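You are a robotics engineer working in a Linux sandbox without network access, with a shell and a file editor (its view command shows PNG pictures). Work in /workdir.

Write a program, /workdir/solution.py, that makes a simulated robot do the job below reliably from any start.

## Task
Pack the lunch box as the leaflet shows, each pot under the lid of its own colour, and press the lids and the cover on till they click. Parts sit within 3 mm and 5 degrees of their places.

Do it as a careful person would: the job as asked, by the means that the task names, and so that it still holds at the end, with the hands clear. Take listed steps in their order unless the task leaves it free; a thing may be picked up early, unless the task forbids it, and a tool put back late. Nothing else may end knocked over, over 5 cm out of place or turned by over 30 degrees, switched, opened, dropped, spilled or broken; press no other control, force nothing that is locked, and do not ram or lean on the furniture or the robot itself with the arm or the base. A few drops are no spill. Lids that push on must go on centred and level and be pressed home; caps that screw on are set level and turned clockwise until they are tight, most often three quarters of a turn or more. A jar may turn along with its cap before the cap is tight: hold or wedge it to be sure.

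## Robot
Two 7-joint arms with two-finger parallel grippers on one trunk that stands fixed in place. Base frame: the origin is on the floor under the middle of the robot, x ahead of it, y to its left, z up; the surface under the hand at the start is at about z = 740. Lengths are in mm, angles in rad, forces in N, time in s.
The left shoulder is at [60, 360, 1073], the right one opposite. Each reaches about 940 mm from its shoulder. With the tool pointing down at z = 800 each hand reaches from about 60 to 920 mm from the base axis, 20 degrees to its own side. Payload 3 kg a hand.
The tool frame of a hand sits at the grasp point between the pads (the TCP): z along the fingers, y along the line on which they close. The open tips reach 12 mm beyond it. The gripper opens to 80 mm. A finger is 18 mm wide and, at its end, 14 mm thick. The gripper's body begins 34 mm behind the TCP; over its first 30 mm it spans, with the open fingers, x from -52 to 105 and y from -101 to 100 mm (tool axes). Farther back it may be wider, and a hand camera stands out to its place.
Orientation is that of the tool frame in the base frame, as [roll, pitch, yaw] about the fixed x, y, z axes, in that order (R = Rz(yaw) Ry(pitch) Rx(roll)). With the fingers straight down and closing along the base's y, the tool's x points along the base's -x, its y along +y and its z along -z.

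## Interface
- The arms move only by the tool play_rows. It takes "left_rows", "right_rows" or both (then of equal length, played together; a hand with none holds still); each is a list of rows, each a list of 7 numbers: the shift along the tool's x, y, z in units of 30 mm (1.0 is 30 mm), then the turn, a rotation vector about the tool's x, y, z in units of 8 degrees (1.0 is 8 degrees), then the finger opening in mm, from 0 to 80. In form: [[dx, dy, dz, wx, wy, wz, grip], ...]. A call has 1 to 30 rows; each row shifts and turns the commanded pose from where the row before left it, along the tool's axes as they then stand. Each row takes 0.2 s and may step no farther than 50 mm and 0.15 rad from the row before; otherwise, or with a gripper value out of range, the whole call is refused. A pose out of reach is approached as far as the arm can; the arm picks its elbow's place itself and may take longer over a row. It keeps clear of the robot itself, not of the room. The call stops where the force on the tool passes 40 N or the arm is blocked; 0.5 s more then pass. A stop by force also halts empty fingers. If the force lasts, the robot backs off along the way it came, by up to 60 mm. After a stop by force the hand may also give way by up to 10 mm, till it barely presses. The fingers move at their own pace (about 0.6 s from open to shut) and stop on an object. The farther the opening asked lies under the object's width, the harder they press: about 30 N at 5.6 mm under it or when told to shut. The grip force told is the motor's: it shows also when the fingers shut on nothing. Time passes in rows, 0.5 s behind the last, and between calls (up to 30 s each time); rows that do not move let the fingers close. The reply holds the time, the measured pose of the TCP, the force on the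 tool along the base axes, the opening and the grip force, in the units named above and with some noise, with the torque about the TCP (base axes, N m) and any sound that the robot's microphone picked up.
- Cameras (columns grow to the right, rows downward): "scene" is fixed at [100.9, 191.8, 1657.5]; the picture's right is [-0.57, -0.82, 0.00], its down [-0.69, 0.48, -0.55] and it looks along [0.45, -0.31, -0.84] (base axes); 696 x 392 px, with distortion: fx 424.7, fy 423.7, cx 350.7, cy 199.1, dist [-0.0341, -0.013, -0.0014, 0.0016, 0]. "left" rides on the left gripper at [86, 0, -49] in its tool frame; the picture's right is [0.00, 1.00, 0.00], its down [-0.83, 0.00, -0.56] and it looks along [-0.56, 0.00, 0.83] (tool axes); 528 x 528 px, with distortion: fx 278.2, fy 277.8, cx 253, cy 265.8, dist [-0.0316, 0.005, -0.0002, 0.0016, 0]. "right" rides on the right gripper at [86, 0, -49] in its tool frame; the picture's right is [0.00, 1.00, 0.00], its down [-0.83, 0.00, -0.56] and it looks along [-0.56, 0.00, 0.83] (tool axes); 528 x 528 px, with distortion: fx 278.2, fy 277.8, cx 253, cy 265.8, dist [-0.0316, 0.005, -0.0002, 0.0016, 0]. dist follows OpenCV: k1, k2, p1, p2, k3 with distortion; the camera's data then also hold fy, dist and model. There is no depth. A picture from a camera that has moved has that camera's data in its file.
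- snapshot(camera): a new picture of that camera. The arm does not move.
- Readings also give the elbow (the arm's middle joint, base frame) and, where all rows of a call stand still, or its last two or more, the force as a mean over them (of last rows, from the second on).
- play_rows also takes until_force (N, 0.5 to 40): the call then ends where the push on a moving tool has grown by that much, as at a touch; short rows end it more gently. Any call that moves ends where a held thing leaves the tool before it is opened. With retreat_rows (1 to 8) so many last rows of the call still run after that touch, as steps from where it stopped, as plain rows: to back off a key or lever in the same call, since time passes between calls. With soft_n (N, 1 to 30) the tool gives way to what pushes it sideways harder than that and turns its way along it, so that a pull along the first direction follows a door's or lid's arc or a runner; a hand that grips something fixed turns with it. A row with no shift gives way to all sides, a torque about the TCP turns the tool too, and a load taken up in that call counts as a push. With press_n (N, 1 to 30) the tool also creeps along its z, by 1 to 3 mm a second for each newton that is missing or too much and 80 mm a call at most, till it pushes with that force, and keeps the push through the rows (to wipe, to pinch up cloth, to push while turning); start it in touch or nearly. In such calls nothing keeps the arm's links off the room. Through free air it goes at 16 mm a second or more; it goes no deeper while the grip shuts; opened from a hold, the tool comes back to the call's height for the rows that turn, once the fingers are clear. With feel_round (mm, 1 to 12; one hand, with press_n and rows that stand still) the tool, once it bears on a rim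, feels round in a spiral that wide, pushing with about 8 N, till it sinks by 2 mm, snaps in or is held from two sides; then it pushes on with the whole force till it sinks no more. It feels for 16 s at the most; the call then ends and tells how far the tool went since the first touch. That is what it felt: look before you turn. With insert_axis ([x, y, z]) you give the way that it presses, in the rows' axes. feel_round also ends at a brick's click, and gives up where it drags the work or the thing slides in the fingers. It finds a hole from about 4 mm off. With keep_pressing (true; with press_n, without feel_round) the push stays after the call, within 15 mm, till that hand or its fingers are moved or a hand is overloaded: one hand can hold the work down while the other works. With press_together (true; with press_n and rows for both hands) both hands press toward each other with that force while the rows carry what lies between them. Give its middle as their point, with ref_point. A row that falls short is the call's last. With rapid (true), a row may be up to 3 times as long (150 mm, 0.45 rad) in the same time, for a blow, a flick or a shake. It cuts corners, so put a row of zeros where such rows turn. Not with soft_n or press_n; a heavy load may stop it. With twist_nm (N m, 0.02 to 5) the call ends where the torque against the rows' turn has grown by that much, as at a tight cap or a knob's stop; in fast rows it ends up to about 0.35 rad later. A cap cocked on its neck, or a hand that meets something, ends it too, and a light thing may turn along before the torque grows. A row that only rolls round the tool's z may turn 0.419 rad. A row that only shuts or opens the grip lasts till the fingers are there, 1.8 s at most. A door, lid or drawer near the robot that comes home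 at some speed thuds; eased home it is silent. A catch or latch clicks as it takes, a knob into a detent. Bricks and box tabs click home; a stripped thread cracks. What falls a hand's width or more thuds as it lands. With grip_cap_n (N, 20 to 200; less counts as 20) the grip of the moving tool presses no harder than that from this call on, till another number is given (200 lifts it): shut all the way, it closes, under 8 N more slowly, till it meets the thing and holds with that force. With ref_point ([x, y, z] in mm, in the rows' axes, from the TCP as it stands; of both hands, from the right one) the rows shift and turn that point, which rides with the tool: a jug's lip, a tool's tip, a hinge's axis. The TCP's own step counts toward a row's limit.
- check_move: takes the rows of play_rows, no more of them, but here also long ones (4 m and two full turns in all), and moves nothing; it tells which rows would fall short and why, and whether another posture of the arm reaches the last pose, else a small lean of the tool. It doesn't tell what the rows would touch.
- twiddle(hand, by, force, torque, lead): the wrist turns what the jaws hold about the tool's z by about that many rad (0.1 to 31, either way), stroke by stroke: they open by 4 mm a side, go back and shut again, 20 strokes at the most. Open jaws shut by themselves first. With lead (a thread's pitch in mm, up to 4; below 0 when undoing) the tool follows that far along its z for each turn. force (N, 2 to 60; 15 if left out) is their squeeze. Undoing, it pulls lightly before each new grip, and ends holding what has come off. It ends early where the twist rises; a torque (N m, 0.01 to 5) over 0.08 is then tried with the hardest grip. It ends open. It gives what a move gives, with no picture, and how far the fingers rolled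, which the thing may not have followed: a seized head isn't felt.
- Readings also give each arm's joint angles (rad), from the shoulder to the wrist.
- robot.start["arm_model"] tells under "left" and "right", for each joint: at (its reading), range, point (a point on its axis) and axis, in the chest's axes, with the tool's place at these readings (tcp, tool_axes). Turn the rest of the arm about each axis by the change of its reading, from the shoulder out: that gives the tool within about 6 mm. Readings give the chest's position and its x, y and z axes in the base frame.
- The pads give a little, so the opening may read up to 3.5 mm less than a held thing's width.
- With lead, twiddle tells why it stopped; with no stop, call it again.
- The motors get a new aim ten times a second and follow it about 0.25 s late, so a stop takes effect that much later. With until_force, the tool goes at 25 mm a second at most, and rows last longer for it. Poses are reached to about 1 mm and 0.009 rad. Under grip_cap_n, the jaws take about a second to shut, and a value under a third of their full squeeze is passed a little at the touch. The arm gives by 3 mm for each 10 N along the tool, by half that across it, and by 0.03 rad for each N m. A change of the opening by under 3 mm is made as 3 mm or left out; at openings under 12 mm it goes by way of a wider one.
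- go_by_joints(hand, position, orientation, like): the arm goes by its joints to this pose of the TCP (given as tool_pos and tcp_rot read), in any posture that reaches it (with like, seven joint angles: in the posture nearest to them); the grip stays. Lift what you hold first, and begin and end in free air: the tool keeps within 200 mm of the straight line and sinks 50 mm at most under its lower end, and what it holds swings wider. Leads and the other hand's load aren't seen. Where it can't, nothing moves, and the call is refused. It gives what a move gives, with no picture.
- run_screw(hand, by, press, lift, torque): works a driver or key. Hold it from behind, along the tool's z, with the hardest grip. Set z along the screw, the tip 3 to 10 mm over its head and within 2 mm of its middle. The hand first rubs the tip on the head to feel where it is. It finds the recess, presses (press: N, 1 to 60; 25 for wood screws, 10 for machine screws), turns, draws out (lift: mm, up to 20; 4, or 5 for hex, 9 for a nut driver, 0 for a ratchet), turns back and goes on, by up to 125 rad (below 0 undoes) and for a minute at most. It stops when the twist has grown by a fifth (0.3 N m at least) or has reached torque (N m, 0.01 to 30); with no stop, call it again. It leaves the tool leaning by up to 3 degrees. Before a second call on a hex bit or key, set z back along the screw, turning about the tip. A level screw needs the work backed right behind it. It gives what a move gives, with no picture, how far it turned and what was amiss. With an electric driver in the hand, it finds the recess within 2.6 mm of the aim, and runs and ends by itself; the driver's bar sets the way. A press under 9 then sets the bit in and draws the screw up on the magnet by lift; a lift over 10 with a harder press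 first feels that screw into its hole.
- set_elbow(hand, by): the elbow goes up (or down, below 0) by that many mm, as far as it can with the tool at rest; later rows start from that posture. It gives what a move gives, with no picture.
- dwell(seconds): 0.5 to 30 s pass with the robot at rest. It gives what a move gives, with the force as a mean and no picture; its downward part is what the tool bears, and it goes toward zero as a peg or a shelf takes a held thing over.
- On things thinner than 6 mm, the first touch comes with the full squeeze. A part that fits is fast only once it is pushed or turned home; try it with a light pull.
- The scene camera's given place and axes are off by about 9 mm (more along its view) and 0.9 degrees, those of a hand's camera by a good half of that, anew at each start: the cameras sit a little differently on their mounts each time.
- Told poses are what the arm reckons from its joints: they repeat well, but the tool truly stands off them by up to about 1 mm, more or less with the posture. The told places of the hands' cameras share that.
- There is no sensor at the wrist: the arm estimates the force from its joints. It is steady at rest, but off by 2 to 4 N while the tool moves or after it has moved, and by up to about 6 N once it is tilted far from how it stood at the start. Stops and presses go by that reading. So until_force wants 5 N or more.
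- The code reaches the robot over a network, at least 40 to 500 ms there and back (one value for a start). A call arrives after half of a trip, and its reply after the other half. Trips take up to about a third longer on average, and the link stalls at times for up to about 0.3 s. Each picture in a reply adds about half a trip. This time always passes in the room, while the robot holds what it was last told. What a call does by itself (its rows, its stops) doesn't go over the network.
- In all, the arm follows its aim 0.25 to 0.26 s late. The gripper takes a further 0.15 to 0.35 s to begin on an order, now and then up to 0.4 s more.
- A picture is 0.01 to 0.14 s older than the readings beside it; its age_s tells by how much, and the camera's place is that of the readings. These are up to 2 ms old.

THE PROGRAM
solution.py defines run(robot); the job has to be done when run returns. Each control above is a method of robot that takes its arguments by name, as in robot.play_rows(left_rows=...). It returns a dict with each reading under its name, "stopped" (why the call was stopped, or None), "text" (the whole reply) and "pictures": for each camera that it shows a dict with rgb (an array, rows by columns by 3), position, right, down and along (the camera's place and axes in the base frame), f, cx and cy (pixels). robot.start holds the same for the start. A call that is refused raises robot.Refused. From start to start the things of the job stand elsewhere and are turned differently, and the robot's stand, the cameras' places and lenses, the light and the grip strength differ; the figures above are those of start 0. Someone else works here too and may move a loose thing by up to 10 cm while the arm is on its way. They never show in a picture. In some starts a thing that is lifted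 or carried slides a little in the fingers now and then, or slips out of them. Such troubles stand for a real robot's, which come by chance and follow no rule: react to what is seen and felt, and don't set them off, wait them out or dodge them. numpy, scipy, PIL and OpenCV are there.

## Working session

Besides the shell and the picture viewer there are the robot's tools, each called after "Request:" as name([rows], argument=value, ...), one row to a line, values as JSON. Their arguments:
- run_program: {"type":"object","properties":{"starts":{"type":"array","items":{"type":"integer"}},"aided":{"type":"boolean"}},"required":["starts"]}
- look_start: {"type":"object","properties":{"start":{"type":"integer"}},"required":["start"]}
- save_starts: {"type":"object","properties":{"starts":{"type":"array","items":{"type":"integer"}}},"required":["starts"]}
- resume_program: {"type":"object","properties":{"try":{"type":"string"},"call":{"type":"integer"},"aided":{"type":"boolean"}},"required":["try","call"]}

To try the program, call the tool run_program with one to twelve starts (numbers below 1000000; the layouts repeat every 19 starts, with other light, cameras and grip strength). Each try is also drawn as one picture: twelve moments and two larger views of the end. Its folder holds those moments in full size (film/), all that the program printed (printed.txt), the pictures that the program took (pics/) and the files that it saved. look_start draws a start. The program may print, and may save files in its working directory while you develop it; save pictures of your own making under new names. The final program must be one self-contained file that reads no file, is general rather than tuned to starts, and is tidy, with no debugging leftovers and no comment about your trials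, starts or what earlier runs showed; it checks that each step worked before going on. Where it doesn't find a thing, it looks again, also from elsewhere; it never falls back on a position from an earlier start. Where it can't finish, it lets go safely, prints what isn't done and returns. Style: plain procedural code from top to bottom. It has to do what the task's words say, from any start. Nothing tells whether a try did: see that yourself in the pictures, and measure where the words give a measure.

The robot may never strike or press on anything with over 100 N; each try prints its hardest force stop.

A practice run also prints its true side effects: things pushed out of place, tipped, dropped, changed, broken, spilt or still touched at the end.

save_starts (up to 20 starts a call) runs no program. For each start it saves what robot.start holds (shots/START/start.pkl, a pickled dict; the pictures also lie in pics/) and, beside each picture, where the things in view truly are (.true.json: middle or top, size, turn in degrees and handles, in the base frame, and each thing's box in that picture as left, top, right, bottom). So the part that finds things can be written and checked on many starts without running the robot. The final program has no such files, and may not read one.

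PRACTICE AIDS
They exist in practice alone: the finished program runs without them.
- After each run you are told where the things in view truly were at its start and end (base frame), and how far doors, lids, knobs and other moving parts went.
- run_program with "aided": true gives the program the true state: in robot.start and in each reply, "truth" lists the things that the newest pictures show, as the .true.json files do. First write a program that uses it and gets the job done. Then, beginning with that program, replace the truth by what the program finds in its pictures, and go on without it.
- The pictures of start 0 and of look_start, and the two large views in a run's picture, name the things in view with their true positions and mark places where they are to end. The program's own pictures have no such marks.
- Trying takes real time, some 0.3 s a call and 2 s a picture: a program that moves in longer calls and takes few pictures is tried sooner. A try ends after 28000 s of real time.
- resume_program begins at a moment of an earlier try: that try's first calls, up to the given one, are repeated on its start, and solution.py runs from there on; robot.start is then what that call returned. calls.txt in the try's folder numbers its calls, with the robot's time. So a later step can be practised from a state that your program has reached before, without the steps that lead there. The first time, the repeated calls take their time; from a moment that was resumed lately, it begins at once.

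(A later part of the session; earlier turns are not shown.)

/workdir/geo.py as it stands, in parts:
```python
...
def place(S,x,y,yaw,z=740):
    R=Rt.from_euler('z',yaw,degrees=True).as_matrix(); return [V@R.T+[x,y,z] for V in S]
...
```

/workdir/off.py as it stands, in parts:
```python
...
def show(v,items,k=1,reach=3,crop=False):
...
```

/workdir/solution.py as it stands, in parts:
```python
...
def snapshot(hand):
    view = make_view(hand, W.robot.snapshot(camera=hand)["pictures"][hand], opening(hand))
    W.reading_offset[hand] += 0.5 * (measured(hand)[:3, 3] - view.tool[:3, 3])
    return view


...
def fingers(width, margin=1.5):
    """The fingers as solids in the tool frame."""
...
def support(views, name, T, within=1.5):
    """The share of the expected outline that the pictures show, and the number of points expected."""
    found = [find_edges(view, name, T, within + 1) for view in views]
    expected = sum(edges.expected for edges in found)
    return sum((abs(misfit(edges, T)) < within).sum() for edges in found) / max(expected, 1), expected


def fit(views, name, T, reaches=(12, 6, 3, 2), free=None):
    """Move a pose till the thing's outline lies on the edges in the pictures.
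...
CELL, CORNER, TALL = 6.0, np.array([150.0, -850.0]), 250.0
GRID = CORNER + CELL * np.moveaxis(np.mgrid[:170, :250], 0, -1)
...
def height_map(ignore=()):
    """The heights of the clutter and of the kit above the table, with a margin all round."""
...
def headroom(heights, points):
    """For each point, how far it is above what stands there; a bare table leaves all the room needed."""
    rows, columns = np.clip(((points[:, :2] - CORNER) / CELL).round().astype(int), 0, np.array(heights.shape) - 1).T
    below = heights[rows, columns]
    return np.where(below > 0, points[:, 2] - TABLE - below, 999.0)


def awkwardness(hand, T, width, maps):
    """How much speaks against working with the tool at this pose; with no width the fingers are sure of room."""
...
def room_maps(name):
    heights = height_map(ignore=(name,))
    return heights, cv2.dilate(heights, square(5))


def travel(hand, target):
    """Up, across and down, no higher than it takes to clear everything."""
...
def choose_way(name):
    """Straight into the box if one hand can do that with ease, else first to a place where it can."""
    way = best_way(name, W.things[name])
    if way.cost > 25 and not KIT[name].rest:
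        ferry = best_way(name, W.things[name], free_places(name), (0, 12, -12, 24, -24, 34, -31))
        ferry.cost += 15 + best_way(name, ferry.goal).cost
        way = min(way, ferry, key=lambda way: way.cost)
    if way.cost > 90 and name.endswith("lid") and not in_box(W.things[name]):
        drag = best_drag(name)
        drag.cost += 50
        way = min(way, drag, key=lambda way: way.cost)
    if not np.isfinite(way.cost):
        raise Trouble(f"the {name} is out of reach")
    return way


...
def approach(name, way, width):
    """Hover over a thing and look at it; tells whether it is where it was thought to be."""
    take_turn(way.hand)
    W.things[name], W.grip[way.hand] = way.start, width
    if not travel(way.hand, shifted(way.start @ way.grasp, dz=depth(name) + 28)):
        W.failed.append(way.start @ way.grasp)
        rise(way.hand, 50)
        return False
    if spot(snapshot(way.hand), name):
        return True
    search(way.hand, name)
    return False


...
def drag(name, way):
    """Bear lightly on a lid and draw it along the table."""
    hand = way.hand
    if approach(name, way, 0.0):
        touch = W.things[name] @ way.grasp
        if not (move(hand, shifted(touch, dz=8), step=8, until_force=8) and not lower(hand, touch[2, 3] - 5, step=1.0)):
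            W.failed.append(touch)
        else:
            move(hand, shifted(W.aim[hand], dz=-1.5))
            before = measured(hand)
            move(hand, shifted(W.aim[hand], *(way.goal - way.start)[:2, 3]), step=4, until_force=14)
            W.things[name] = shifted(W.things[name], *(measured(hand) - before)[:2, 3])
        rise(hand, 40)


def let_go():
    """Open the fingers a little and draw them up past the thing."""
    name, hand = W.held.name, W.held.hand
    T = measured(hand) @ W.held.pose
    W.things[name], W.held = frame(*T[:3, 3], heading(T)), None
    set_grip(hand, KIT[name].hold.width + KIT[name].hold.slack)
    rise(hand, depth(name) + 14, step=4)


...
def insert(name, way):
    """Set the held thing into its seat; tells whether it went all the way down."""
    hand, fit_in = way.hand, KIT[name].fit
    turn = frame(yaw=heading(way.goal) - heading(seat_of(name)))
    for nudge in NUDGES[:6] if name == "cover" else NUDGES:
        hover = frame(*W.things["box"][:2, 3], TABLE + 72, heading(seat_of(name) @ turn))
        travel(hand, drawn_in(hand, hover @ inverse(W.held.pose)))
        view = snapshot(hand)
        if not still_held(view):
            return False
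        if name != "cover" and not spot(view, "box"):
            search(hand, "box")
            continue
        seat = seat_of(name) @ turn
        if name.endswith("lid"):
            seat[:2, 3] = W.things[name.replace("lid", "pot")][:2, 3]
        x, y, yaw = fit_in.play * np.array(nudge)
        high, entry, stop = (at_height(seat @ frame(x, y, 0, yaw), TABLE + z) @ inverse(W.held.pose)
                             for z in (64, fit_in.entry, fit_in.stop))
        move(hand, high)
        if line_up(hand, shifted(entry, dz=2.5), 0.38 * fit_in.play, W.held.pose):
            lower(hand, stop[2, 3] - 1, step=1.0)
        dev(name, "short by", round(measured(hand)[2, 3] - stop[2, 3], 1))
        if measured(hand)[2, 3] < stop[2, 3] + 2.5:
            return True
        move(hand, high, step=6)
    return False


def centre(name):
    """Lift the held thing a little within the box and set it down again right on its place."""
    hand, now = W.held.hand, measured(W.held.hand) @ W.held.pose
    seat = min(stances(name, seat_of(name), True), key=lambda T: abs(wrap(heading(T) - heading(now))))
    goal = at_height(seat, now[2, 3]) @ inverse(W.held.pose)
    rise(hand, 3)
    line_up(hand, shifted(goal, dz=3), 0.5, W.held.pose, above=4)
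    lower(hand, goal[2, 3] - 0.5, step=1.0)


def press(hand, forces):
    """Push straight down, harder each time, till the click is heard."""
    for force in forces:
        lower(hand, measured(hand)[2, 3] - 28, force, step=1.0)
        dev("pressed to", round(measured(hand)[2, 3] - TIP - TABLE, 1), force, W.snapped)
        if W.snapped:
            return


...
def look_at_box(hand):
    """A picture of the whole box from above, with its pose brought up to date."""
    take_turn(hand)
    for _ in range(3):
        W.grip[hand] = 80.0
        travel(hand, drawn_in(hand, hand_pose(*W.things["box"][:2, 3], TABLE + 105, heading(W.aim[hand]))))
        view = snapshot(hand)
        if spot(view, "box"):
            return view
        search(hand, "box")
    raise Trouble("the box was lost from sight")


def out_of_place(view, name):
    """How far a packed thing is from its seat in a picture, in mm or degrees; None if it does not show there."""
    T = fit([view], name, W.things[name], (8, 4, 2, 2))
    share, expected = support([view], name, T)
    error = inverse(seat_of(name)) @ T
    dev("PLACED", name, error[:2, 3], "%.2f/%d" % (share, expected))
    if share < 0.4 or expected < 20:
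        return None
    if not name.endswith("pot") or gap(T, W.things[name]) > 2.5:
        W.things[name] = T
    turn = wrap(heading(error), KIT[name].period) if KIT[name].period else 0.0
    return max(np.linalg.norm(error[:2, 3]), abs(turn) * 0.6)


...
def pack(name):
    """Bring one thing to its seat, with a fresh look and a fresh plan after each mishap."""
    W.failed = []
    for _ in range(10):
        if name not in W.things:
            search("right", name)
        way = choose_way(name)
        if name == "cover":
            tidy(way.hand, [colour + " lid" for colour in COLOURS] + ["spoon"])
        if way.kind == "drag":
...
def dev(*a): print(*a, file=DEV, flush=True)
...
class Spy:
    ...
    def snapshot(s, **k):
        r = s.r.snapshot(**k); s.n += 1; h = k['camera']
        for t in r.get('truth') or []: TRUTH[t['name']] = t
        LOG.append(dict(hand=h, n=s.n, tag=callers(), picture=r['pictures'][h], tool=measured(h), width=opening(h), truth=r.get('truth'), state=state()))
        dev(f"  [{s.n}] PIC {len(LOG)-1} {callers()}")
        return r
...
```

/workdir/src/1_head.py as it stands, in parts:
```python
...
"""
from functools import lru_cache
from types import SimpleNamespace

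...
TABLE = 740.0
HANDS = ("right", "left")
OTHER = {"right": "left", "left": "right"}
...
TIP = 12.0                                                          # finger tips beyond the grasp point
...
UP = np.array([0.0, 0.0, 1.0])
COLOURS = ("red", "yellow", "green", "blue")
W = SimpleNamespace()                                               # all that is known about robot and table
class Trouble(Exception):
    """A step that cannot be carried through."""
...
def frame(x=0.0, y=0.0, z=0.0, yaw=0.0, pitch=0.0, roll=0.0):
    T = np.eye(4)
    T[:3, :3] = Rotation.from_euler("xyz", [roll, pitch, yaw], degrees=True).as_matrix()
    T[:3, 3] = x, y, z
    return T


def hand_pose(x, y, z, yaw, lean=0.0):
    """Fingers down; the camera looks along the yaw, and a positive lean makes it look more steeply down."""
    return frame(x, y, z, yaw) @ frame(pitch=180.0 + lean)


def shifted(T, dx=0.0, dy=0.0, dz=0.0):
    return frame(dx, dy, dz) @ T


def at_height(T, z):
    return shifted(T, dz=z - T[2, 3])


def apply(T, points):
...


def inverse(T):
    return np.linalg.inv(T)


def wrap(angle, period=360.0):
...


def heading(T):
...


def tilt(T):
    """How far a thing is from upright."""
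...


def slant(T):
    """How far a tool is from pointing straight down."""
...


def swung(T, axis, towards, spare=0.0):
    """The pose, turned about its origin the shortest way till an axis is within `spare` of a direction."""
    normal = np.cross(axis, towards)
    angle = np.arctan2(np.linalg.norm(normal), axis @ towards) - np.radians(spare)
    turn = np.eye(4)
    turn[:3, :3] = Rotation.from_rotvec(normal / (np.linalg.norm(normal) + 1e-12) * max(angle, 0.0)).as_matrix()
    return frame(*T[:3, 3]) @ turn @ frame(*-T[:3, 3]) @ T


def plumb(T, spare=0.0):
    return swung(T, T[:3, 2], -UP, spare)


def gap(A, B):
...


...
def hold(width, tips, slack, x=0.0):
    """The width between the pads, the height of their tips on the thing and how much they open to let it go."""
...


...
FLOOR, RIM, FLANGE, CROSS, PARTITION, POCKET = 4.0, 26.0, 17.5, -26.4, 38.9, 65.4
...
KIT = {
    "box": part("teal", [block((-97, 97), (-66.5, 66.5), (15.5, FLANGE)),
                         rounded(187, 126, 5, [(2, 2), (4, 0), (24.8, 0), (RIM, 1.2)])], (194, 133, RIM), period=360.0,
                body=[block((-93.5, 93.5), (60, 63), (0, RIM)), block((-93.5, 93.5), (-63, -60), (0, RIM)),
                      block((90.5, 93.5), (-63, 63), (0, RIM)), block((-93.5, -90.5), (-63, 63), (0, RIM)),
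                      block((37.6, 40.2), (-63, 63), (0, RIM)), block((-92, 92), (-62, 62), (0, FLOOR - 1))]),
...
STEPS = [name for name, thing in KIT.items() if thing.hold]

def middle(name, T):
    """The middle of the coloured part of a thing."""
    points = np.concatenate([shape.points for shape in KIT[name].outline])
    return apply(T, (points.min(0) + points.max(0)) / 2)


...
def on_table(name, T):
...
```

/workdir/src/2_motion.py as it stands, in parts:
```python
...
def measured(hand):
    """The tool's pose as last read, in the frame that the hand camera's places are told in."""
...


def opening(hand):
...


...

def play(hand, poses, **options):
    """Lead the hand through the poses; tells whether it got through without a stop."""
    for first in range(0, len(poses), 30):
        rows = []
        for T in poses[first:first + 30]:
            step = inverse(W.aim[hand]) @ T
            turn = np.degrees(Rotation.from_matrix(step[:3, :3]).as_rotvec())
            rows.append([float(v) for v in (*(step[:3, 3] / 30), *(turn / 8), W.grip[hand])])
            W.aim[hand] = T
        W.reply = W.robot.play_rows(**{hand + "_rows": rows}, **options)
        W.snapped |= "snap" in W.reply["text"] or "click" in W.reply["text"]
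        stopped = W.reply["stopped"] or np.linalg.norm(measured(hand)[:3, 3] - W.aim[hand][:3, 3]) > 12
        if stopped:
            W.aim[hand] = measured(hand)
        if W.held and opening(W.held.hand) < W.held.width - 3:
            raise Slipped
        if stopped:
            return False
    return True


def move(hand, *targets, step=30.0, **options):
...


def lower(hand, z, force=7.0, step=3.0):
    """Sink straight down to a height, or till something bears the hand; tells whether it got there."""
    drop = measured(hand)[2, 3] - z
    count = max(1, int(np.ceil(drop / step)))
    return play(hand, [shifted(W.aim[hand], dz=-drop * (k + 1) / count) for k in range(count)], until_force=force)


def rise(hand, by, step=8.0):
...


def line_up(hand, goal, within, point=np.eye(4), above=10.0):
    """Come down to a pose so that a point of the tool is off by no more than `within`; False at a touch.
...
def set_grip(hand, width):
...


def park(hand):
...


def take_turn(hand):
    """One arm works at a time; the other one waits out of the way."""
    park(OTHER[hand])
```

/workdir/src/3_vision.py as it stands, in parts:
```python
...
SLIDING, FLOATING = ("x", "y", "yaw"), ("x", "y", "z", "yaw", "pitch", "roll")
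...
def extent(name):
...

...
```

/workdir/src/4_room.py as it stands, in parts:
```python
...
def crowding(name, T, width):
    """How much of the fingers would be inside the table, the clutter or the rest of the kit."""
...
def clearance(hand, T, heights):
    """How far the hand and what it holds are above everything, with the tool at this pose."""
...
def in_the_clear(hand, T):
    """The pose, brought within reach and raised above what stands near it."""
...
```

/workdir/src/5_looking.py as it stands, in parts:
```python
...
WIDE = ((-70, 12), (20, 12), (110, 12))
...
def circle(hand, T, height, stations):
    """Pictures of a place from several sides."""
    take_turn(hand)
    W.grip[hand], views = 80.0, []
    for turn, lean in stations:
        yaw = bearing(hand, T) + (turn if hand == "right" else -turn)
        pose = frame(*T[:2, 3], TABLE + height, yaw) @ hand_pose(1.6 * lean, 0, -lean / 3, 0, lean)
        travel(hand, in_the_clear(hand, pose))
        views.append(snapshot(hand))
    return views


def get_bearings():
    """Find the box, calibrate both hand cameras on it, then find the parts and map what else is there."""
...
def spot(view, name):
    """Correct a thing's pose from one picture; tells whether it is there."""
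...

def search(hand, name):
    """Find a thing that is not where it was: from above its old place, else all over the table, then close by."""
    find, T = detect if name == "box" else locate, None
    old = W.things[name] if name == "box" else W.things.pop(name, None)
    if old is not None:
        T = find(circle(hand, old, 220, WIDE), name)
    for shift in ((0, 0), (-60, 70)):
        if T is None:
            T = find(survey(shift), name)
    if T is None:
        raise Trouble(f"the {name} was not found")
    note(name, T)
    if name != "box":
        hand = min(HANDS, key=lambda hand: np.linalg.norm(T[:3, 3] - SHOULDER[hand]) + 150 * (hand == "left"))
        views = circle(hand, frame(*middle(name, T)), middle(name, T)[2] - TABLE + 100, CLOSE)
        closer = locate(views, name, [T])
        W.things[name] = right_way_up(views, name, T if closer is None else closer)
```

```bash
cd /workdir && sed -n 1,200p src_v2/5_looking.py | sed -n 18,40p; cat t20.py; cat e1.py
```

```text
def circle_box(hand):
    """Pictures of the box from all sides."""
    take_turn(hand)
    box, views = W.things["box"], []
    for turn, lean in ((-90, 0), (-90, 28), (0, 0), (90, 0), (90, 28), (180, 0)):
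        yaw = bearing(hand, box) + (turn if hand == "right" else -turn)
        pose = frame(*box[:2, 3], TABLE + 120, yaw) @ hand_pose(1.6 * lean, 0, -lean / 3, 0, lean)
        travel(hand, drawn_in(hand, pose))
        views.append(snapshot(hand))
    return views


def get_bearings():
    """Find the box, calibrate both hand cameras on it, then find the parts and map what else is there."""
    for shift in ((0, 0), (-50, 60), (30, -70), (-80, -40)):
        W.things = {}
        views = survey(shift)
        W.balance = {hand: white_balance([view for view in views if view.hand == hand]) for hand in HANDS}
        box = detect([view for view in views if view.hand == "right"], "box", within=4)
        if box is None:
            continue
        W.things["box"], W.clutter = box, map_clutter(views)
from off import *
import collections
res=collections.defaultdict(list)
for k in (20,24,26,28,29,31,32,33,37):
    L=entries(f'runs/020_start{k}'); seen=set()
    for i,e in enumerate(L):
        v=use(e)
        if not W.held or not e['tag'].endswith('insert'): continue
        n=W.held.name; T0=v.tool@W.held.pose
        def full(free,prior):
            T=T0
            for reach in (8,4,2,2):
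                ed=find_edges(v,n,T,reach); A=v.tool@frame(z=6)
                mv=lambda x:A@frame(**dict(zip(free,x)))@inverse(A)@T
                x=least_squares(lambda x:np.concatenate([misfit(ed,mv(x))+x[-1],prior*x[:-1],4*x[-1:]]),np.zeros(len(free)+1),loss='cauchy',f_scale=reach/4).x
                T=mv(x)
            return T
        T=full(('x','y','z','pitch')+(('yaw',) if KIT[n].period else ()),0.1)
        E=inverse(T0)@T; 
        res[n.split()[-1]+('W' if n[0]=='w' else '')].append(np.r_[E[:3,3],np.degrees(Rotation.from_matrix(E[:3,:3]).as_rotvec()),support([v],n,T)[0]])
        if n.endswith('lid') and n not in seen:
            seen.add(n)
            for c in COLOURS:
                p=c+' pot'; q=apply(inverse(v.tool),W.things[p][:3,3])
                if c+' lid' not in W.packed and 30<q[0]<75 and abs(q[1])<45 and c!=n.split()[0]:
                    P=fit([v],p,W.things[p],(8,4,2,2)); t=[t for t in e['truth'] if t['name']==p][0]
                    print(k,i,v.hand[0],p,q[:2].round(),'change(tool)',(apply(inverse(v.tool),P[:3,3])-q)[:2],'err',P[:2,3]-t['centre'][:2],'held err',T0[:2,3]-[t for t in e['truth'] if t['name']==n][0]['centre'][:2],'%.2f/%d'%support([v],p,P))
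for n,r in res.items():
    r=np.array(r); print(n,len(r),'\n med',np.median(r,0),'\n std',r.std(0),'\n max',abs(r).max(0))
def experiment(robot):
    W.robot, W.reply, W.held, W.packed, W.snapped = Spy(robot), robot.start, None, [], False
    W.reading_offset = {hand: np.zeros(3) for hand in HANDS}
    W.aim = {hand: measured(hand) for hand in HANDS}
    W.grip = {hand: 80.0 for hand in HANDS}
    W.mount = {hand: np.eye(4) for hand in HANDS}
    pickle.dump(robot.start['arm_model'], open('arm.pkl','wb'))
    move('left', hand_pose(520,170,930,0))
    done=False
    for down in ((0,0,-1),(1,0,0),(-1,0,0),(0,0,1)):
        C=np.eye(4); C[:3,2]=(0,1,0); C[:3,1]=down; C[:3,0]=np.cross(C[:3,1],C[:3,2]); C[:3,3]=(520,-170,985)
        T=C@inverse(NOMINAL_MOUNT)
        try:
            r=robot.go_by_joints(hand='right',position=T[:3,3].tolist(),orientation=Rotation.from_matrix(T[:3,:3]).as_euler('xyz').tolist()); done=True; break
        except robot.Refused as e: print(down,e)
    poses=[]
    for yaw in (0,-45,-90,-135,-180,45,80):
        move('left', hand_pose(520,170,930,yaw))
        snapshot('right'); poses.append(measured('left'))
    pickle.dump(poses,open('poses.pkl','wb'))
    r=robot.check_move(left_rows=[[0,0,0,0,0,-10,80],[0,0,0,0,0,-10,80],[20,0,0,0,0,0,80]])
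    print({k:v for k,v in r.items() if k!='pictures'})
    W.clutter=None
```

```bash
cd /workdir && cat > src/6_planning.py <<'EOF'
# ---------------------------------------------------------------- choosing how to take hold

def plan(kind, cost, hand, start, grasp, width=0.0, slack=0.0, goal=None, second=None):
    """kind: pack, ferry or drag; start and goal: poses of the thing; grasp: the tool's pose in the thing's frame;
    width and slack: what the fingers shut on and open by; second: the other hand's grasp, if it takes over."""
    return SimpleNamespace(kind=kind, cost=cost, hand=hand, start=start, grasp=grasp, width=width, slack=slack,
                           goal=goal, second=second)


def cheapest(ways):
    return min(ways, key=lambda way: way.cost, default=plan("pack", np.inf, None, None, None))


def grasp_pose(name, side=0.0, lean=0.0):
    """The usual grasp of a thing; leaning fingers hold with their lower corners."""
    grip = KIT[name].hold
    return hand_pose(grip.x, 0, grip.tips + abs(lean) / 20, side, lean) @ frame(x=np.clip(lean / 3, -6, 6), z=-TIP)


def stances(name, T, boxed):
    """The poses in which a thing is the same; in the box, round ones are held across their cell's diagonal."""
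    period = KIT[name].period
    if period or not boxed:
        return [T @ frame(yaw=turn) for turn in np.arange(0, 360, period or 15)]
    return [frame(*T[:3, 3], heading(W.things["box"]) + turn) for turn in (45, 135, 225, 315)]


def seat_of(name):
    return W.things["box"] @ KIT[name].seat


def in_box(T):
    x, y, _ = apply(inverse(W.things["box"]), T[:3, 3])
    return abs(x) < KIT["box"].size[0] / 2 and abs(y) < KIT["box"].size[1] / 2


def in_order(name, T):
    """Whether a thing stands upright on the table, in its rack or at its own seat."""
    if in_box(T):
        return tilt(T) < 5 and gap(T, seat_of(name)) < 7 and name != "cover"
    return tilt(T) < 5 and T[2, 3] < TABLE + KIT[name].rest + 2


def best_pose(hand, poses, grasp, width, maps):
    """Of some poses of a thing, the one that the hand works at most easily, with its cost."""
    costs = [awkwardness(hand, T @ grasp, width, maps) for T in poses]
    return min(costs), poses[int(np.argmin(costs))]


def best_way(name, source, places=None, leans=(0,)):
    """The hand and grasp that take a thing most easily to its seat, or to one of some places on the table."""
    maps, grip, boxed, ways = room_maps(name), KIT[name].hold, in_box(source), []
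    sources, goals = stances(name, source, boxed), places or stances(name, seat_of(name), True)
    for hand, side, lean in product(HANDS, (0, 180) if KIT[name].period == 360 else (0,), leans):
        grasp = grasp_pose(name, side, lean)
        taking, start = best_pose(hand, sources, grasp, 0 if boxed else grip.width + 12, maps)
        putting, goal = best_pose(hand, goals, grasp, grip.width + 8 if places else 0, maps)
        ways.append(plan("ferry" if places else "pack", taking + putting + (hand == "left"), hand, start, grasp,
                         grip.width, grip.slack if boxed else 12, goal))
    return cheapest(ways)


def free_places(name):
    """Poses on bare table between the arms."""
    room = CELL * cv2.distanceTransform((height_map(ignore=(name,)) == 0).astype(np.uint8), cv2.DIST_L2, 5)
    spots = GRID[::4, ::4][(room > np.hypot(*KIT[name].size[:2]) / 2 + 20)[::4, ::4]]
    distances = np.linalg.norm(spots - (520, -80), axis=1) + 999 * (spots[:, 0] < 400)
    nearest = [k for k in np.argsort(distances)[:6] if distances[k] < 400]
    return [frame(x, y, TABLE, yaw) for x, y in spots[nearest] for yaw in range(0, 360, 30)]


def best_drag(name):
    """The easiest way to draw a lid nearer with the edge of a shut finger on its top."""
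    maps, source, ways = room_maps(name), W.things[name], []
    for course in range(120, 241, 20):
        pull = frame(yaw=course)[:3, 0]
        track = np.concatenate([apply(source, KIT[name].corners) + length * pull for length in range(10, 81, 10)])
        detour = 100 * (headroom(maps[0], track).min() < 0) + abs(course - 180) / 10
        for hand, roll, start in product(HANDS, (-28, -18, 18, 28), stances(name, source, False)):
            edge = hand_pose(0, 0, KIT[name].size[2], 0) @ frame(roll=roll) @ frame(y=np.sign(roll) * -14, z=-TIP)
            grasp, goal = inverse(start) @ shifted(start, *10 * pull) @ edge, shifted(start, *80 * pull)
            cost = awkwardness(hand, start @ grasp, 0, maps)
            if cost < 200:
                cost += detour + awkwardness(hand, goal @ grasp, 0, maps)
            ways.append(plan("drag", cost, hand, start, grasp, goal=goal))
    return cheapest(ways)


# ---------------------------------------------------------------- picking up what has fallen

RIGHTS_ITSELF = {"pot": 30.0, "lid": 50.0}                           # let go at less of a tilt, it falls upright
REACH_OVER = 78.0                                                    # between two hands side by side on one thing


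def pinches(name):
    """Grasps from all sides of a thing, each with the width between the pads."""
    grip, height, end = KIT[name].hold, KIT[name].size[2], extent(name)[0] / 2 - 11
    if not KIT[name].period:
        levels, past = ((28, 39.5), 6) if name.endswith("pot") else ((6.5,), 4.5)
        for z, side, lean in product(levels, range(0, 360, 15), range(-180, 180, 10)):
            yield hand_pose(0, 0, z, side, lean) @ frame(z=past - TIP), grip.width
        return
    stations = (grip.x, -end) if name == "spoon" else (grip.x, -end, end)
    for x, roll, side in product(stations, (0,) if name == "cover" else (0, 90, 180, 270), (0, 180)):
        across, deep = (height, grip.width) if roll % 180 else (grip.width, height)
        tips = deep / 2 - min(7, deep + 0.3)
        yield frame(x, 0, height / 2, roll=roll) @ hand_pose(0, 0, tips, side) @ frame(z=-TIP), across


def resting(name, grasp, place=np.eye(4)):
    """The pose in which a thing held so is set down on a place: as upright as a leaning hand can make it."""
    T = hand_pose(0, 0, 0, 0, np.clip(np.degrees(np.arcsin(grasp[2, 0])), -31, 34)) @ inverse(grasp)
    return on_table(name, place @ shifted(T, *-middle(name, T)))


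def second_grasp(name, first):
    """The grasp from above with which the other hand can take a thing over, or None if it has no room."""
    x, camera_end = first[0, 3], first[0, 0]
    if slant(first) > 150 and not KIT[name].period:
        return grasp_pose(name, heading(first) + 90)
    if slant(first) > 150 and (name != "spoon" or x < -30):
        return grasp_pose(name, 180 * (camera_end > 0))
    if KIT[name].period == 180 and slant(first) > 80 and x * camera_end > 40:
        return shifted(grasp_pose(name, 180 * (x < 0)), dx=x - np.sign(x) * REACH_OVER - KIT[name].hold.x)
    return None


def best_rescue(name):
    """The easiest way to pick up a thing that lies anyhow and to get it upright again."""
    maps, source, divider, ways = room_maps(name), W.things[name], bool(KIT[name].rest), []
    if not KIT[name].period:
        source = source @ frame(yaw=np.degrees(np.arctan2(source[2, 1], source[2, 0])))
    for grasp, width in pinches(name):
        if slant(source @ grasp) > 46 or not KIT[name].period and apply(inverse(grasp), (0, 0, 0))[2] < -25:
            continue
        cost, second = crowding(name, source @ grasp, width + 8) + 0.1 * abs(grasp[0, 3]), None
        left_over = tilt(resting(name, grasp))
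        if left_over < RIGHTS_ITSELF.get(kind_of(name), 5):
            kind, cost = "pack" if divider else "ferry", cost + left_over
        elif (second := second_grasp(name, grasp)) is not None:
            kind, cost = "pack" if divider else "ferry", cost + 60
        else:
            kind, cost = "ferry", cost + 150
        ways += [plan(kind, cost + awkwardness(hand, source @ grasp, 0, maps), hand, source, grasp, width, 8,
                      second=second) for hand in HANDS]
    return cheapest(ways)


def choose_way(name):
    """Straight into the box if one hand can do that with ease, else first to a place where it can."""
    source = W.things[name]
    if not in_order(name, source):
        return best_rescue(name)
    way = best_way(name, source)
    if way.cost > 25 and not KIT[name].rest and (places := free_places(name)):
        ferry = best_way(name, source, places, (0, 12, -12, 24, -24, 34, -31))
        ferry.cost += 15 + best_way(name, ferry.goal).cost
        way = cheapest([way, ferry])
    if way.cost > 90 and name.endswith("lid") and not in_box(source):
        drag = best_drag(name)
        drag.cost += 50
        way = cheapest([way, drag])
    return way
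EOF
cat > src/7_handling.py <<'EOF'
# ---------------------------------------------------------------- taking and putting

def depth(name, tool):
    """How far the finger tips reach down past a thing's top."""
    return apply(W.things[name], KIT[name].corners)[:, 2].max() - apply(tool, (0, 0, TIP))[2]


def way_out(tool):
    """The steepest direction along the pads, scaled to a rise of one."""
    up = UP - tool[:3, 1] * tool[2, 1]
    return up / up[2]


def over(name, tool, margin):
    """A tool's pose at a thing, drawn back till the finger tips are by a margin above it."""
    return shifted(tool, *way_out(tool) * (depth(name, tool) + margin))


def approach(name, way):
    """Hover over a thing and look at it; tells whether it is where it was thought to be.

    A fallen thing has just been seen from all sides, and may well be hidden from here.
    """
    take_turn(way.hand)
    W.things[name], W.grip[way.hand] = way.start, way.width + way.slack
    arrived = travel(way.hand, over(name, way.start @ way.grasp, 28))
    if not arrived:
        W.failed.append(way.start @ way.grasp)
        rise(way.hand, 50)
    if spot(snapshot(way.hand), name) or arrived and not in_order(name, way.start):
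        return arrived
    search(name)
    return False


def shut_on(hand, width):
    """Shut the fingers; tells whether something of that width is between them."""
    set_grip(hand, 0)
    return abs(opening(hand) + 0.7 - width) < 2.5


def note_hold(name, hand, T, grasp, width):
    """Note that a hand has shut on a thing at a pose, and so has drawn it to the middle between its fingers."""
    pose = inverse(measured(hand)) @ T
    W.held = SimpleNamespace(name=name, hand=hand, pose=shifted(pose, dy=-(pose @ grasp)[1, 3]), width=width)


def take(name, way):
    """Take hold of a thing; tells whether the fingers have it."""
    hand = way.hand
    if not approach(name, way):
        return False
    goal = W.things[name] @ way.grasp
    if line_up(hand, over(name, goal, 4), 0.4 if way.width < 10 else 1.0):
        lower(hand, goal[2, 3], along=way_out(goal))
    if measured(hand)[2, 3] < goal[2, 3] + 2.5 and shut_on(hand, way.width):
        W.homes.setdefault(name, W.things[name])
        note_hold(name, hand, W.things.pop(name), way.grasp, way.width)
        return True
    W.failed.append(goal)
    set_grip(hand, way.width + way.slack)
    move(hand, over(name, goal, 28), step=6)
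    if not in_order(name, way.start):
        search(name)
    return False


def drag(name, way):
    """Bear lightly on a lid and draw it along the table."""
    hand = way.hand
    if not approach(name, way):
        return
    touch = W.things[name] @ way.grasp
    if move(hand, shifted(touch, dz=8), step=8, until_force=8) and not lower(hand, touch[2, 3] - 8, step=1.0):
        move(hand, shifted(W.aim[hand], dz=-1.5))
        before = measured(hand)
        move(hand, shifted(W.aim[hand], *(way.goal - way.start)[:2, 3]), step=4, until_force=14)
        W.things[name] = shifted(W.things[name], *(measured(hand) - before)[:2, 3])
    else:
        W.failed.append(touch)
    rise(hand, 40)


def let_go():
    """Open the fingers a little and draw them up past the thing."""
    held = W.held
    note_release()
    set_grip(held.hand, held.width + KIT[held.name].hold.slack)
    rise(held.hand, depth(held.name, W.aim[held.hand]) + 14, step=4)


def check_hold(view):
    """Correct the pose of the held thing from a picture; it counts as sunk or tipped only if that shows clearly."""
    name, T = W.held.name, view.tool @ W.held.pose
    level, loose = fit([view], name, T, (8, 4, 2, 2)), fit([view], name, T, (12, 6, 3, 2), FLOATING)
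    clearly = support([view], name, loose, 1.0)[0] > support([view], name, level, 1.0)[0] + 0.2
    W.held.pose = inverse(view.tool) @ (loose if clearly else level)


def set_aside():
    """Put the held thing on a free place, else where it came from; an upright divider goes back into its rack."""
    name, hand, grasp = W.held.name, W.held.hand, inverse(W.held.pose)
    poses = stances(name, W.homes[name], False)
    racked = KIT[name].rest and slant(grasp) < 20
    if not racked:
        poses = [resting(name, grasp, place) for place in free_places(name) or poses]
    pose = best_pose(hand, poses, grasp, W.held.width + 8, room_maps(name))[1]
    travel(hand, shifted(pose, dz=20) @ grasp)
    if racked:
        check_hold(snapshot(hand))
    goal = pose @ inverse(W.held.pose)
    line_up(hand, shifted(goal, dz=12), 0.4 if racked else 3)
    lower(hand, goal[2, 3] - 2, step=1.5)
    let_go()
    W.things[name] = frame(*pose[:3, 3], heading(pose)) if tilt(pose) < 5 else pose


def meeting(giver, first, second):
    """A thing's pose in mid-air at which two hands with these grasps come at it from their own sides."""
    down = first[:3, 2] + second[:3, 2] + 0.1 * (first[:3, 0] + second[:3, 0])
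    left = (first[:3, 2] - second[:3, 2]) * (1 if giver == "right" else -1)
    T = np.eye(4)
    T[:3, :3] = Rotation.align_vectors([(0, 1, 0), -UP], [100 * left, down])[0].as_matrix()
    T[:3, 3] = (460, 0, TABLE + 80 + 0.55 * slant(first)) - apply(T, (first[:3, 3] + second[:3, 3]) / 2)
    return T


def hand_over(second):
    """Pass the held thing to the other hand, if that gets hold of it; the empty hand goes out of the way."""
    name, giver, taker, heights = W.held.name, W.held.hand, OTHER[W.held.hand], height_map()
    grasps, width = {giver: inverse(W.held.pose), taker: second}, KIT[name].hold.width
    T = meeting(giver, grasps[giver], second)
    T = shifted(T, dz=np.clip(20 - min(clearance(hand, T @ grasps[hand], heights) for hand in HANDS), 0, 120))
    aside = {hand: shifted(plumb(T @ grasps[hand]), dy=170 if hand == "left" else -170) for hand in HANDS}
    W.grip[taker] = min(width + 24, 80)
    try:
        if all(travel(hand, aside[hand]) for hand in (giver, taker)) and move(giver, T @ grasps[giver]):
            T = measured(giver) @ W.held.pose
            if (move(taker, T @ second @ frame(z=-45)) and move(taker, T @ second, step=3, until_force=9)
                    and shut_on(taker, width)):
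                note_hold(name, taker, T, second, width)
    finally:
        for hand in HANDS:
            if not W.held or W.held.hand != hand:
                set_grip(hand, opening(hand) + 16)
                move(hand, W.aim[hand] @ frame(z=-45), aside[hand])
    move(W.held.hand, aside[W.held.hand])
    take_turn(W.held.hand)


# ---------------------------------------------------------------- into the box

NUDGES = ((0, 0, 0), (0, 0, 0), (1, 0, 0), (-1, 0, 0), (0, 1, 0), (0, -1, 0),    # x, y and yaw, in units of play
          (2, 0, 0), (-2, 0, 0), (0, 0, 0.7), (0, 0, -0.7), (3, 0, 0), (-3, 0, 0), (4, 0, 0), (-4, 0, 0))


def sight_seat(name):
    """Hover over the box and look at it and at the held thing; gives the pose that this is to take, or None."""
    hand, pot = W.held.hand, name.replace("lid", "pot")
    for _ in range(3):
        grasp = inverse(W.held.pose)
        cost, seat = best_pose(hand, stances(name, seat_of(name), True), grasp, 0, room_maps(name))
        turn = inverse(seat_of(name)) @ seat
        offset = (W.things["box"] - seat)[:2, 3] if pot == name else -50 * (seat @ grasp)[:2, 0]
        hover = at_height(shifted(seat, *offset), TABLE + 72) @ grasp
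        if not (np.isfinite(cost) and travel(hand, in_the_clear(hand, hover))):
            break
        view = snapshot(hand)
        check_hold(view)
        box_shows = name == "cover" or spot(view, "box")
        if pot != name and (spot(view, pot) or box_shows):
            return frame(*W.things[pot][:3, 3], heading(seat_of(name) @ turn))
        if box_shows:
            return seat_of(name) @ turn
        search("box")
    return None


def insert(name):
    """Set the held thing into its seat; tells whether it went all the way down."""
    hand, way = W.held.hand, KIT[name].fit
    for nudge in NUDGES if KIT[name].rest else NUDGES[:6]:
        seat = sight_seat(name)
        if seat is None:
            break
        x, y, yaw = way.play * np.array(nudge)
        high, entry, stop = (at_height(seat @ frame(x, y, 0, yaw), TABLE + z) @ inverse(W.held.pose)
                             for z in (64, way.entry, way.stop))
        if (move(hand, high, step=5, until_force=12)
                and line_up(hand, shifted(entry, dz=2.5), 0.38 * way.play, W.held.pose)):
            lower(hand, stop[2, 3] - 1, step=1.0)
        reached = (measured(hand) @ W.held.pose)[2, 3] - TABLE
        dev(name, "short by", round(reached - way.stop, 1))
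        if reached < way.stop + way.short:
            return True
        move(hand, high, step=6)
        early = reached - (way.entry if reached > way.entry - 1.5 else RIM)
        if 1.5 < early < 8:                                          # it hangs lower in the fingers than was thought
            W.held.pose = W.held.pose @ frame(z=-early)
    return False


def centre(name):
    """Lift the held thing a little within the box and set it down again right on its place."""
    hand, now = W.held.hand, measured(W.held.hand) @ W.held.pose
    seat = min(stances(name, seat_of(name), True), key=lambda T: abs(wrap(heading(T) - heading(now))))
    goal = at_height(seat, now[2, 3]) @ inverse(W.held.pose)
    rise(hand, 3)
    line_up(hand, shifted(goal, dz=3), 0.5, W.held.pose, above=4)
    lower(hand, goal[2, 3] - 0.5, step=1.0)


def press(hand, forces):
    """Push straight down, harder each time; tells whether the click was heard."""
    for force in forces:
        lower(hand, measured(hand)[2, 3] - 28, force, step=1.0)
        dev("pressed to", round(measured(hand)[2, 3] - TIP - TABLE, 1), force, W.snapped)
        if W.snapped:
            return True
    return False


def fasten(name):
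    """Press the held lid or cover home and let it go; if it has not clicked, press on its middle."""
    hand, height = W.held.hand, KIT[name].size[2]
    if press(hand, (26,)):
        W.packed.append(name)
        if name != "cover":                                          # a hard push drags the pot aside
            centre(name)
    let_go()
    if name not in W.packed:
        x, y, z = W.things[name][:3, 3]
        move(hand, hand_pose(x, y, z + height + TIP + 10, heading(W.aim[hand])))
        set_grip(hand, 0)
        if press(hand, (26, 36)) or abs(measured(hand)[2, 3] - TIP - height - seat_of(name)[2, 3]) < 1:
            W.packed.append(name)
        rise(hand, 15)


# ---------------------------------------------------------------- checking what is packed

LEEWAY = {"pot": 3.5, "lid": 1.8, "spoon": 1.8}                      # the rest are held in place by the box


def note_seated(name):
    T = W.things[name]
    W.things[name] = frame(*T[:2, 3], seat_of(name)[2, 3], heading(T))
    if name.endswith("lid"):
        W.things[name.replace("lid", "pot")] = at_height(W.things[name], TABLE + FLOOR)


def look_at_box():
    """A picture of the whole box from above, with its pose brought up to date as long as it is open."""
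    for _ in range(3):
        W.grip[W.hand] = 80.0
        travel(W.hand, in_the_clear(W.hand, hand_pose(*W.things["box"][:2, 3], TABLE + 105, heading(W.aim[W.hand]))))
        view = snapshot(W.hand)
        if "cover" in W.packed or spot(view, "box"):
            return view
        search("box")
    raise Trouble("the box was lost from sight")


def out_of_place(view, name):
    """How far a packed thing is from its seat in a picture, in mm or degrees; None if it does not show there."""
    T = fit([view], name, W.things[name], (8, 4, 2, 2))
    share, expected = support([view], name, T)
    error = inverse(seat_of(name)) @ T
    dev("PLACED", name, error[:2, 3], "%.2f/%d" % (share, expected))
    if share < 0.3 or expected < 20:
        return None
    W.things[name] = T
    turn = wrap(heading(error), KIT[name].period) if KIT[name].period else 0.0
    return max(np.linalg.norm(error[:2, 3]), abs(turn) * 0.6)


def tidy(names):
    """Look at packed things and centre those that are off their places; tells whether all of them show."""
    for _ in range(2 + len(names)):
        view = look_at_box()
        errors = {name: out_of_place(view, name) for name in names}
        astray = [name for name in names if (errors[name] or 0) > LEEWAY.get(kind_of(name), np.inf)]
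        if not astray:
            break
        name = max(astray, key=errors.get)
        if take(name, best_way(name, W.things[name])):
            centre(name)
            let_go()
            note_seated(name)
    return None not in errors.values()


def verified(name):
    """Look at a thing just packed.  A lid that has clicked is on its pot; anything else has to show there."""
    note_seated(name)
    if tidy([name]) or name.endswith("lid"):
        return True
    W.packed.remove(name)
    if name == "cover":
        raise Trouble("the cover has clicked, but does not show on the box")
    search(name)
    if in_box(W.things[name]) and in_order(name, W.things[name]):
        W.packed.append(name)
    return name in W.packed


# ---------------------------------------------------------------- the job

def deliver(name):
    """One go at bringing a thing to its seat, or to a place from which that is easier."""
    if name not in W.things:
        search(name)
    way = choose_way(name)
    if not np.isfinite(way.cost):
        raise Trouble(f"the {name} is out of reach")
    if way.kind == "drag":
        drag(name, way)
        return
    if name == "cover" and way.kind == "pack":
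        take_turn(way.hand)
        tidy([colour + " lid" for colour in COLOURS] + ["spoon"])
    if not take(name, way):
        return
    rise(way.hand, 24, step=4)
    if way.second is not None:
        hand_over(way.second)
    W.snapped = False
    if way.kind == "ferry" or slant(inverse(W.held.pose)) > 20 or not insert(name):
        set_aside()
        if tilt(W.things[name]) > 5:
            search(name)
    elif name.endswith(("lid", "cover")):
        fasten(name)
    else:
        let_go()
        W.packed.append(name)


def pack(name):
    """Bring one thing to its seat, with a fresh look and a fresh plan after each mishap."""
    W.failed = []
    for _ in range(14):
        try:
            if name not in W.packed:
                deliver(name)
            if name in W.packed and verified(name):
                return
        except Slipped:
            rise(W.hand, 40)
            if name not in W.packed:
                search(name)
    raise Trouble(f"the {name} did not go into its place")


def run(robot):
    W.robot, W.reply, W.hand, W.held, W.snapped = robot, robot.start, "right", None, False
    W.packed, W.failed, W.homes = [], [], {}
    W.reading_offset = {hand: np.zeros(3) for hand in HANDS}
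    W.aim = {hand: measured(hand) for hand in HANDS}
    W.grip = {hand: 80.0 for hand in HANDS}
    W.mount = {hand: np.eye(4) for hand in HANDS}
    try:
        get_bearings()
        for name in STEPS:
            pack(name)
    except (Trouble, robot.Refused) as trouble:
        print(f"Stopped: {trouble}.  Not packed:", ", ".join(name for name in STEPS if name not in W.packed))
        if W.held:
            with suppress(Slipped):
                set_aside()
    for hand in HANDS:
        park(hand)
EOF
python3 - <<'EOF'
import re
def sub(path, a, b):
    s=open(path).read(); assert s.count(a)==1,(path,a,s.count(a)); open(path,'w').write(s.replace(a,b))
sub('src/1_head.py','from functools import lru_cache\n','from contextlib import suppress\nfrom functools import lru_cache\nfrom itertools import product\n')
sub('src/1_head.py','def middle(name, T):','def kind_of(name):\n    return name.split()[-1]\n\n\ndef middle(name, T):')
sub('src/1_head.py','''def plumb(T, spare=0.0):
    return swung(T, T[:3, 2], -UP, spare)''','''def plumb(T):
    return swung(T, T[:3, 2], -UP)''')
sub('src/1_head.py','''def swung(T, axis, towards, spare=0.0):
    """The pose, turned about its origin the shortest way till an axis is within `spare` of a direction."""
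    normal = np.cross(axis, towards)
    angle = np.arctan2(np.linalg.norm(normal), axis @ towards) - np.radians(spare)
    turn = np.eye(4)
    turn[:3, :3] = Rotation.from_rotvec(normal / (np.linalg.norm(normal) + 1e-12) * max(angle, 0.0)).as_matrix()''','''def swung(T, axis, towards):
    """The pose, turned about its origin the shortest way till an axis points in a direction."""
    normal = np.cross(axis, towards)
    angle = np.arctan2(np.linalg.norm(normal), axis @ towards)
    turn = np.eye(4)
    turn[:3, :3] = Rotation.from_rotvec(normal / (np.linalg.norm(normal) + 1e-12) * angle).as_matrix()''')
sub('src/2_motion.py','''        if W.held and opening(W.held.hand) < W.held.width - 3:
            raise Slipped
''','''        if W.held and (opening(W.held.hand) < W.held.width - 3.5 or "left the tool" in str(W.reply["stopped"])):
            note_release()
            raise Slipped
''')
sub('src/2_motion.py','def play(hand, poses, **options):','''def note_release():
    """Note that the held thing is out of the hand, and where it was last."""
    W.things[W.held.name], W.held = measured(W.held.hand) @ W.held.pose, None


def play(hand, poses, **options):''')
sub('src/2_motion.py','''def lower(hand, z, force=7.0, step=3.0):
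    """Sink straight down to a height, or till something bears the hand; tells whether it got there."""
    drop = measured(hand)[2, 3] - z
    count = max(1, int(np.ceil(drop / step)))
    return play(hand, [shifted(W.aim[hand], dz=-drop * (k + 1) / count) for k in range(count)], until_force=force)''','''def lower(hand, z, force=7.0, step=3.0, along=UP):
    """Sink to a height, or till something bears the hand; tells whether it got there."""
    drop = measured(hand)[2, 3] - z
    drops = np.linspace(0, drop, max(1, int(np.ceil(drop / step))) + 1)[1:]
    return play(hand, [shifted(W.aim[hand], *-along * dz) for dz in drops], until_force=force)''')
sub('src/2_motion.py','''    park(OTHER[hand])''','''    W.hand = hand
    park(OTHER[hand])''')
sub('src/5_looking.py','''    W.grip[hand], views = 80.0, []
''','''    W.grip[hand], views = W.grip[hand] if W.held else 80.0, []
''')
sub('src/5_looking.py','def search(hand, name):','def search(name):')
sub('src/5_looking.py','T = find(circle(hand, old, 220, WIDE), name)','T = find(circle(W.hand, old, 220, WIDE), name)')
EOF
./mk.sh && python3 -m pyflakes solution.py 2>/dev/null | head; awk 'length>120' src/*.py
```

```text
        "red": (0, 17, 8, 0.4), "yellow": (46, 13, 4, 0.63), "orange": (20, 10, 4, 0.66)}   # hue, spread, blur, paleness
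    return drawn_in(hand, shifted(T, dz=np.clip(12 - clearance(hand, drawn_in(hand, T), height_map()), 0, HIGH - T[2, 3])))
```

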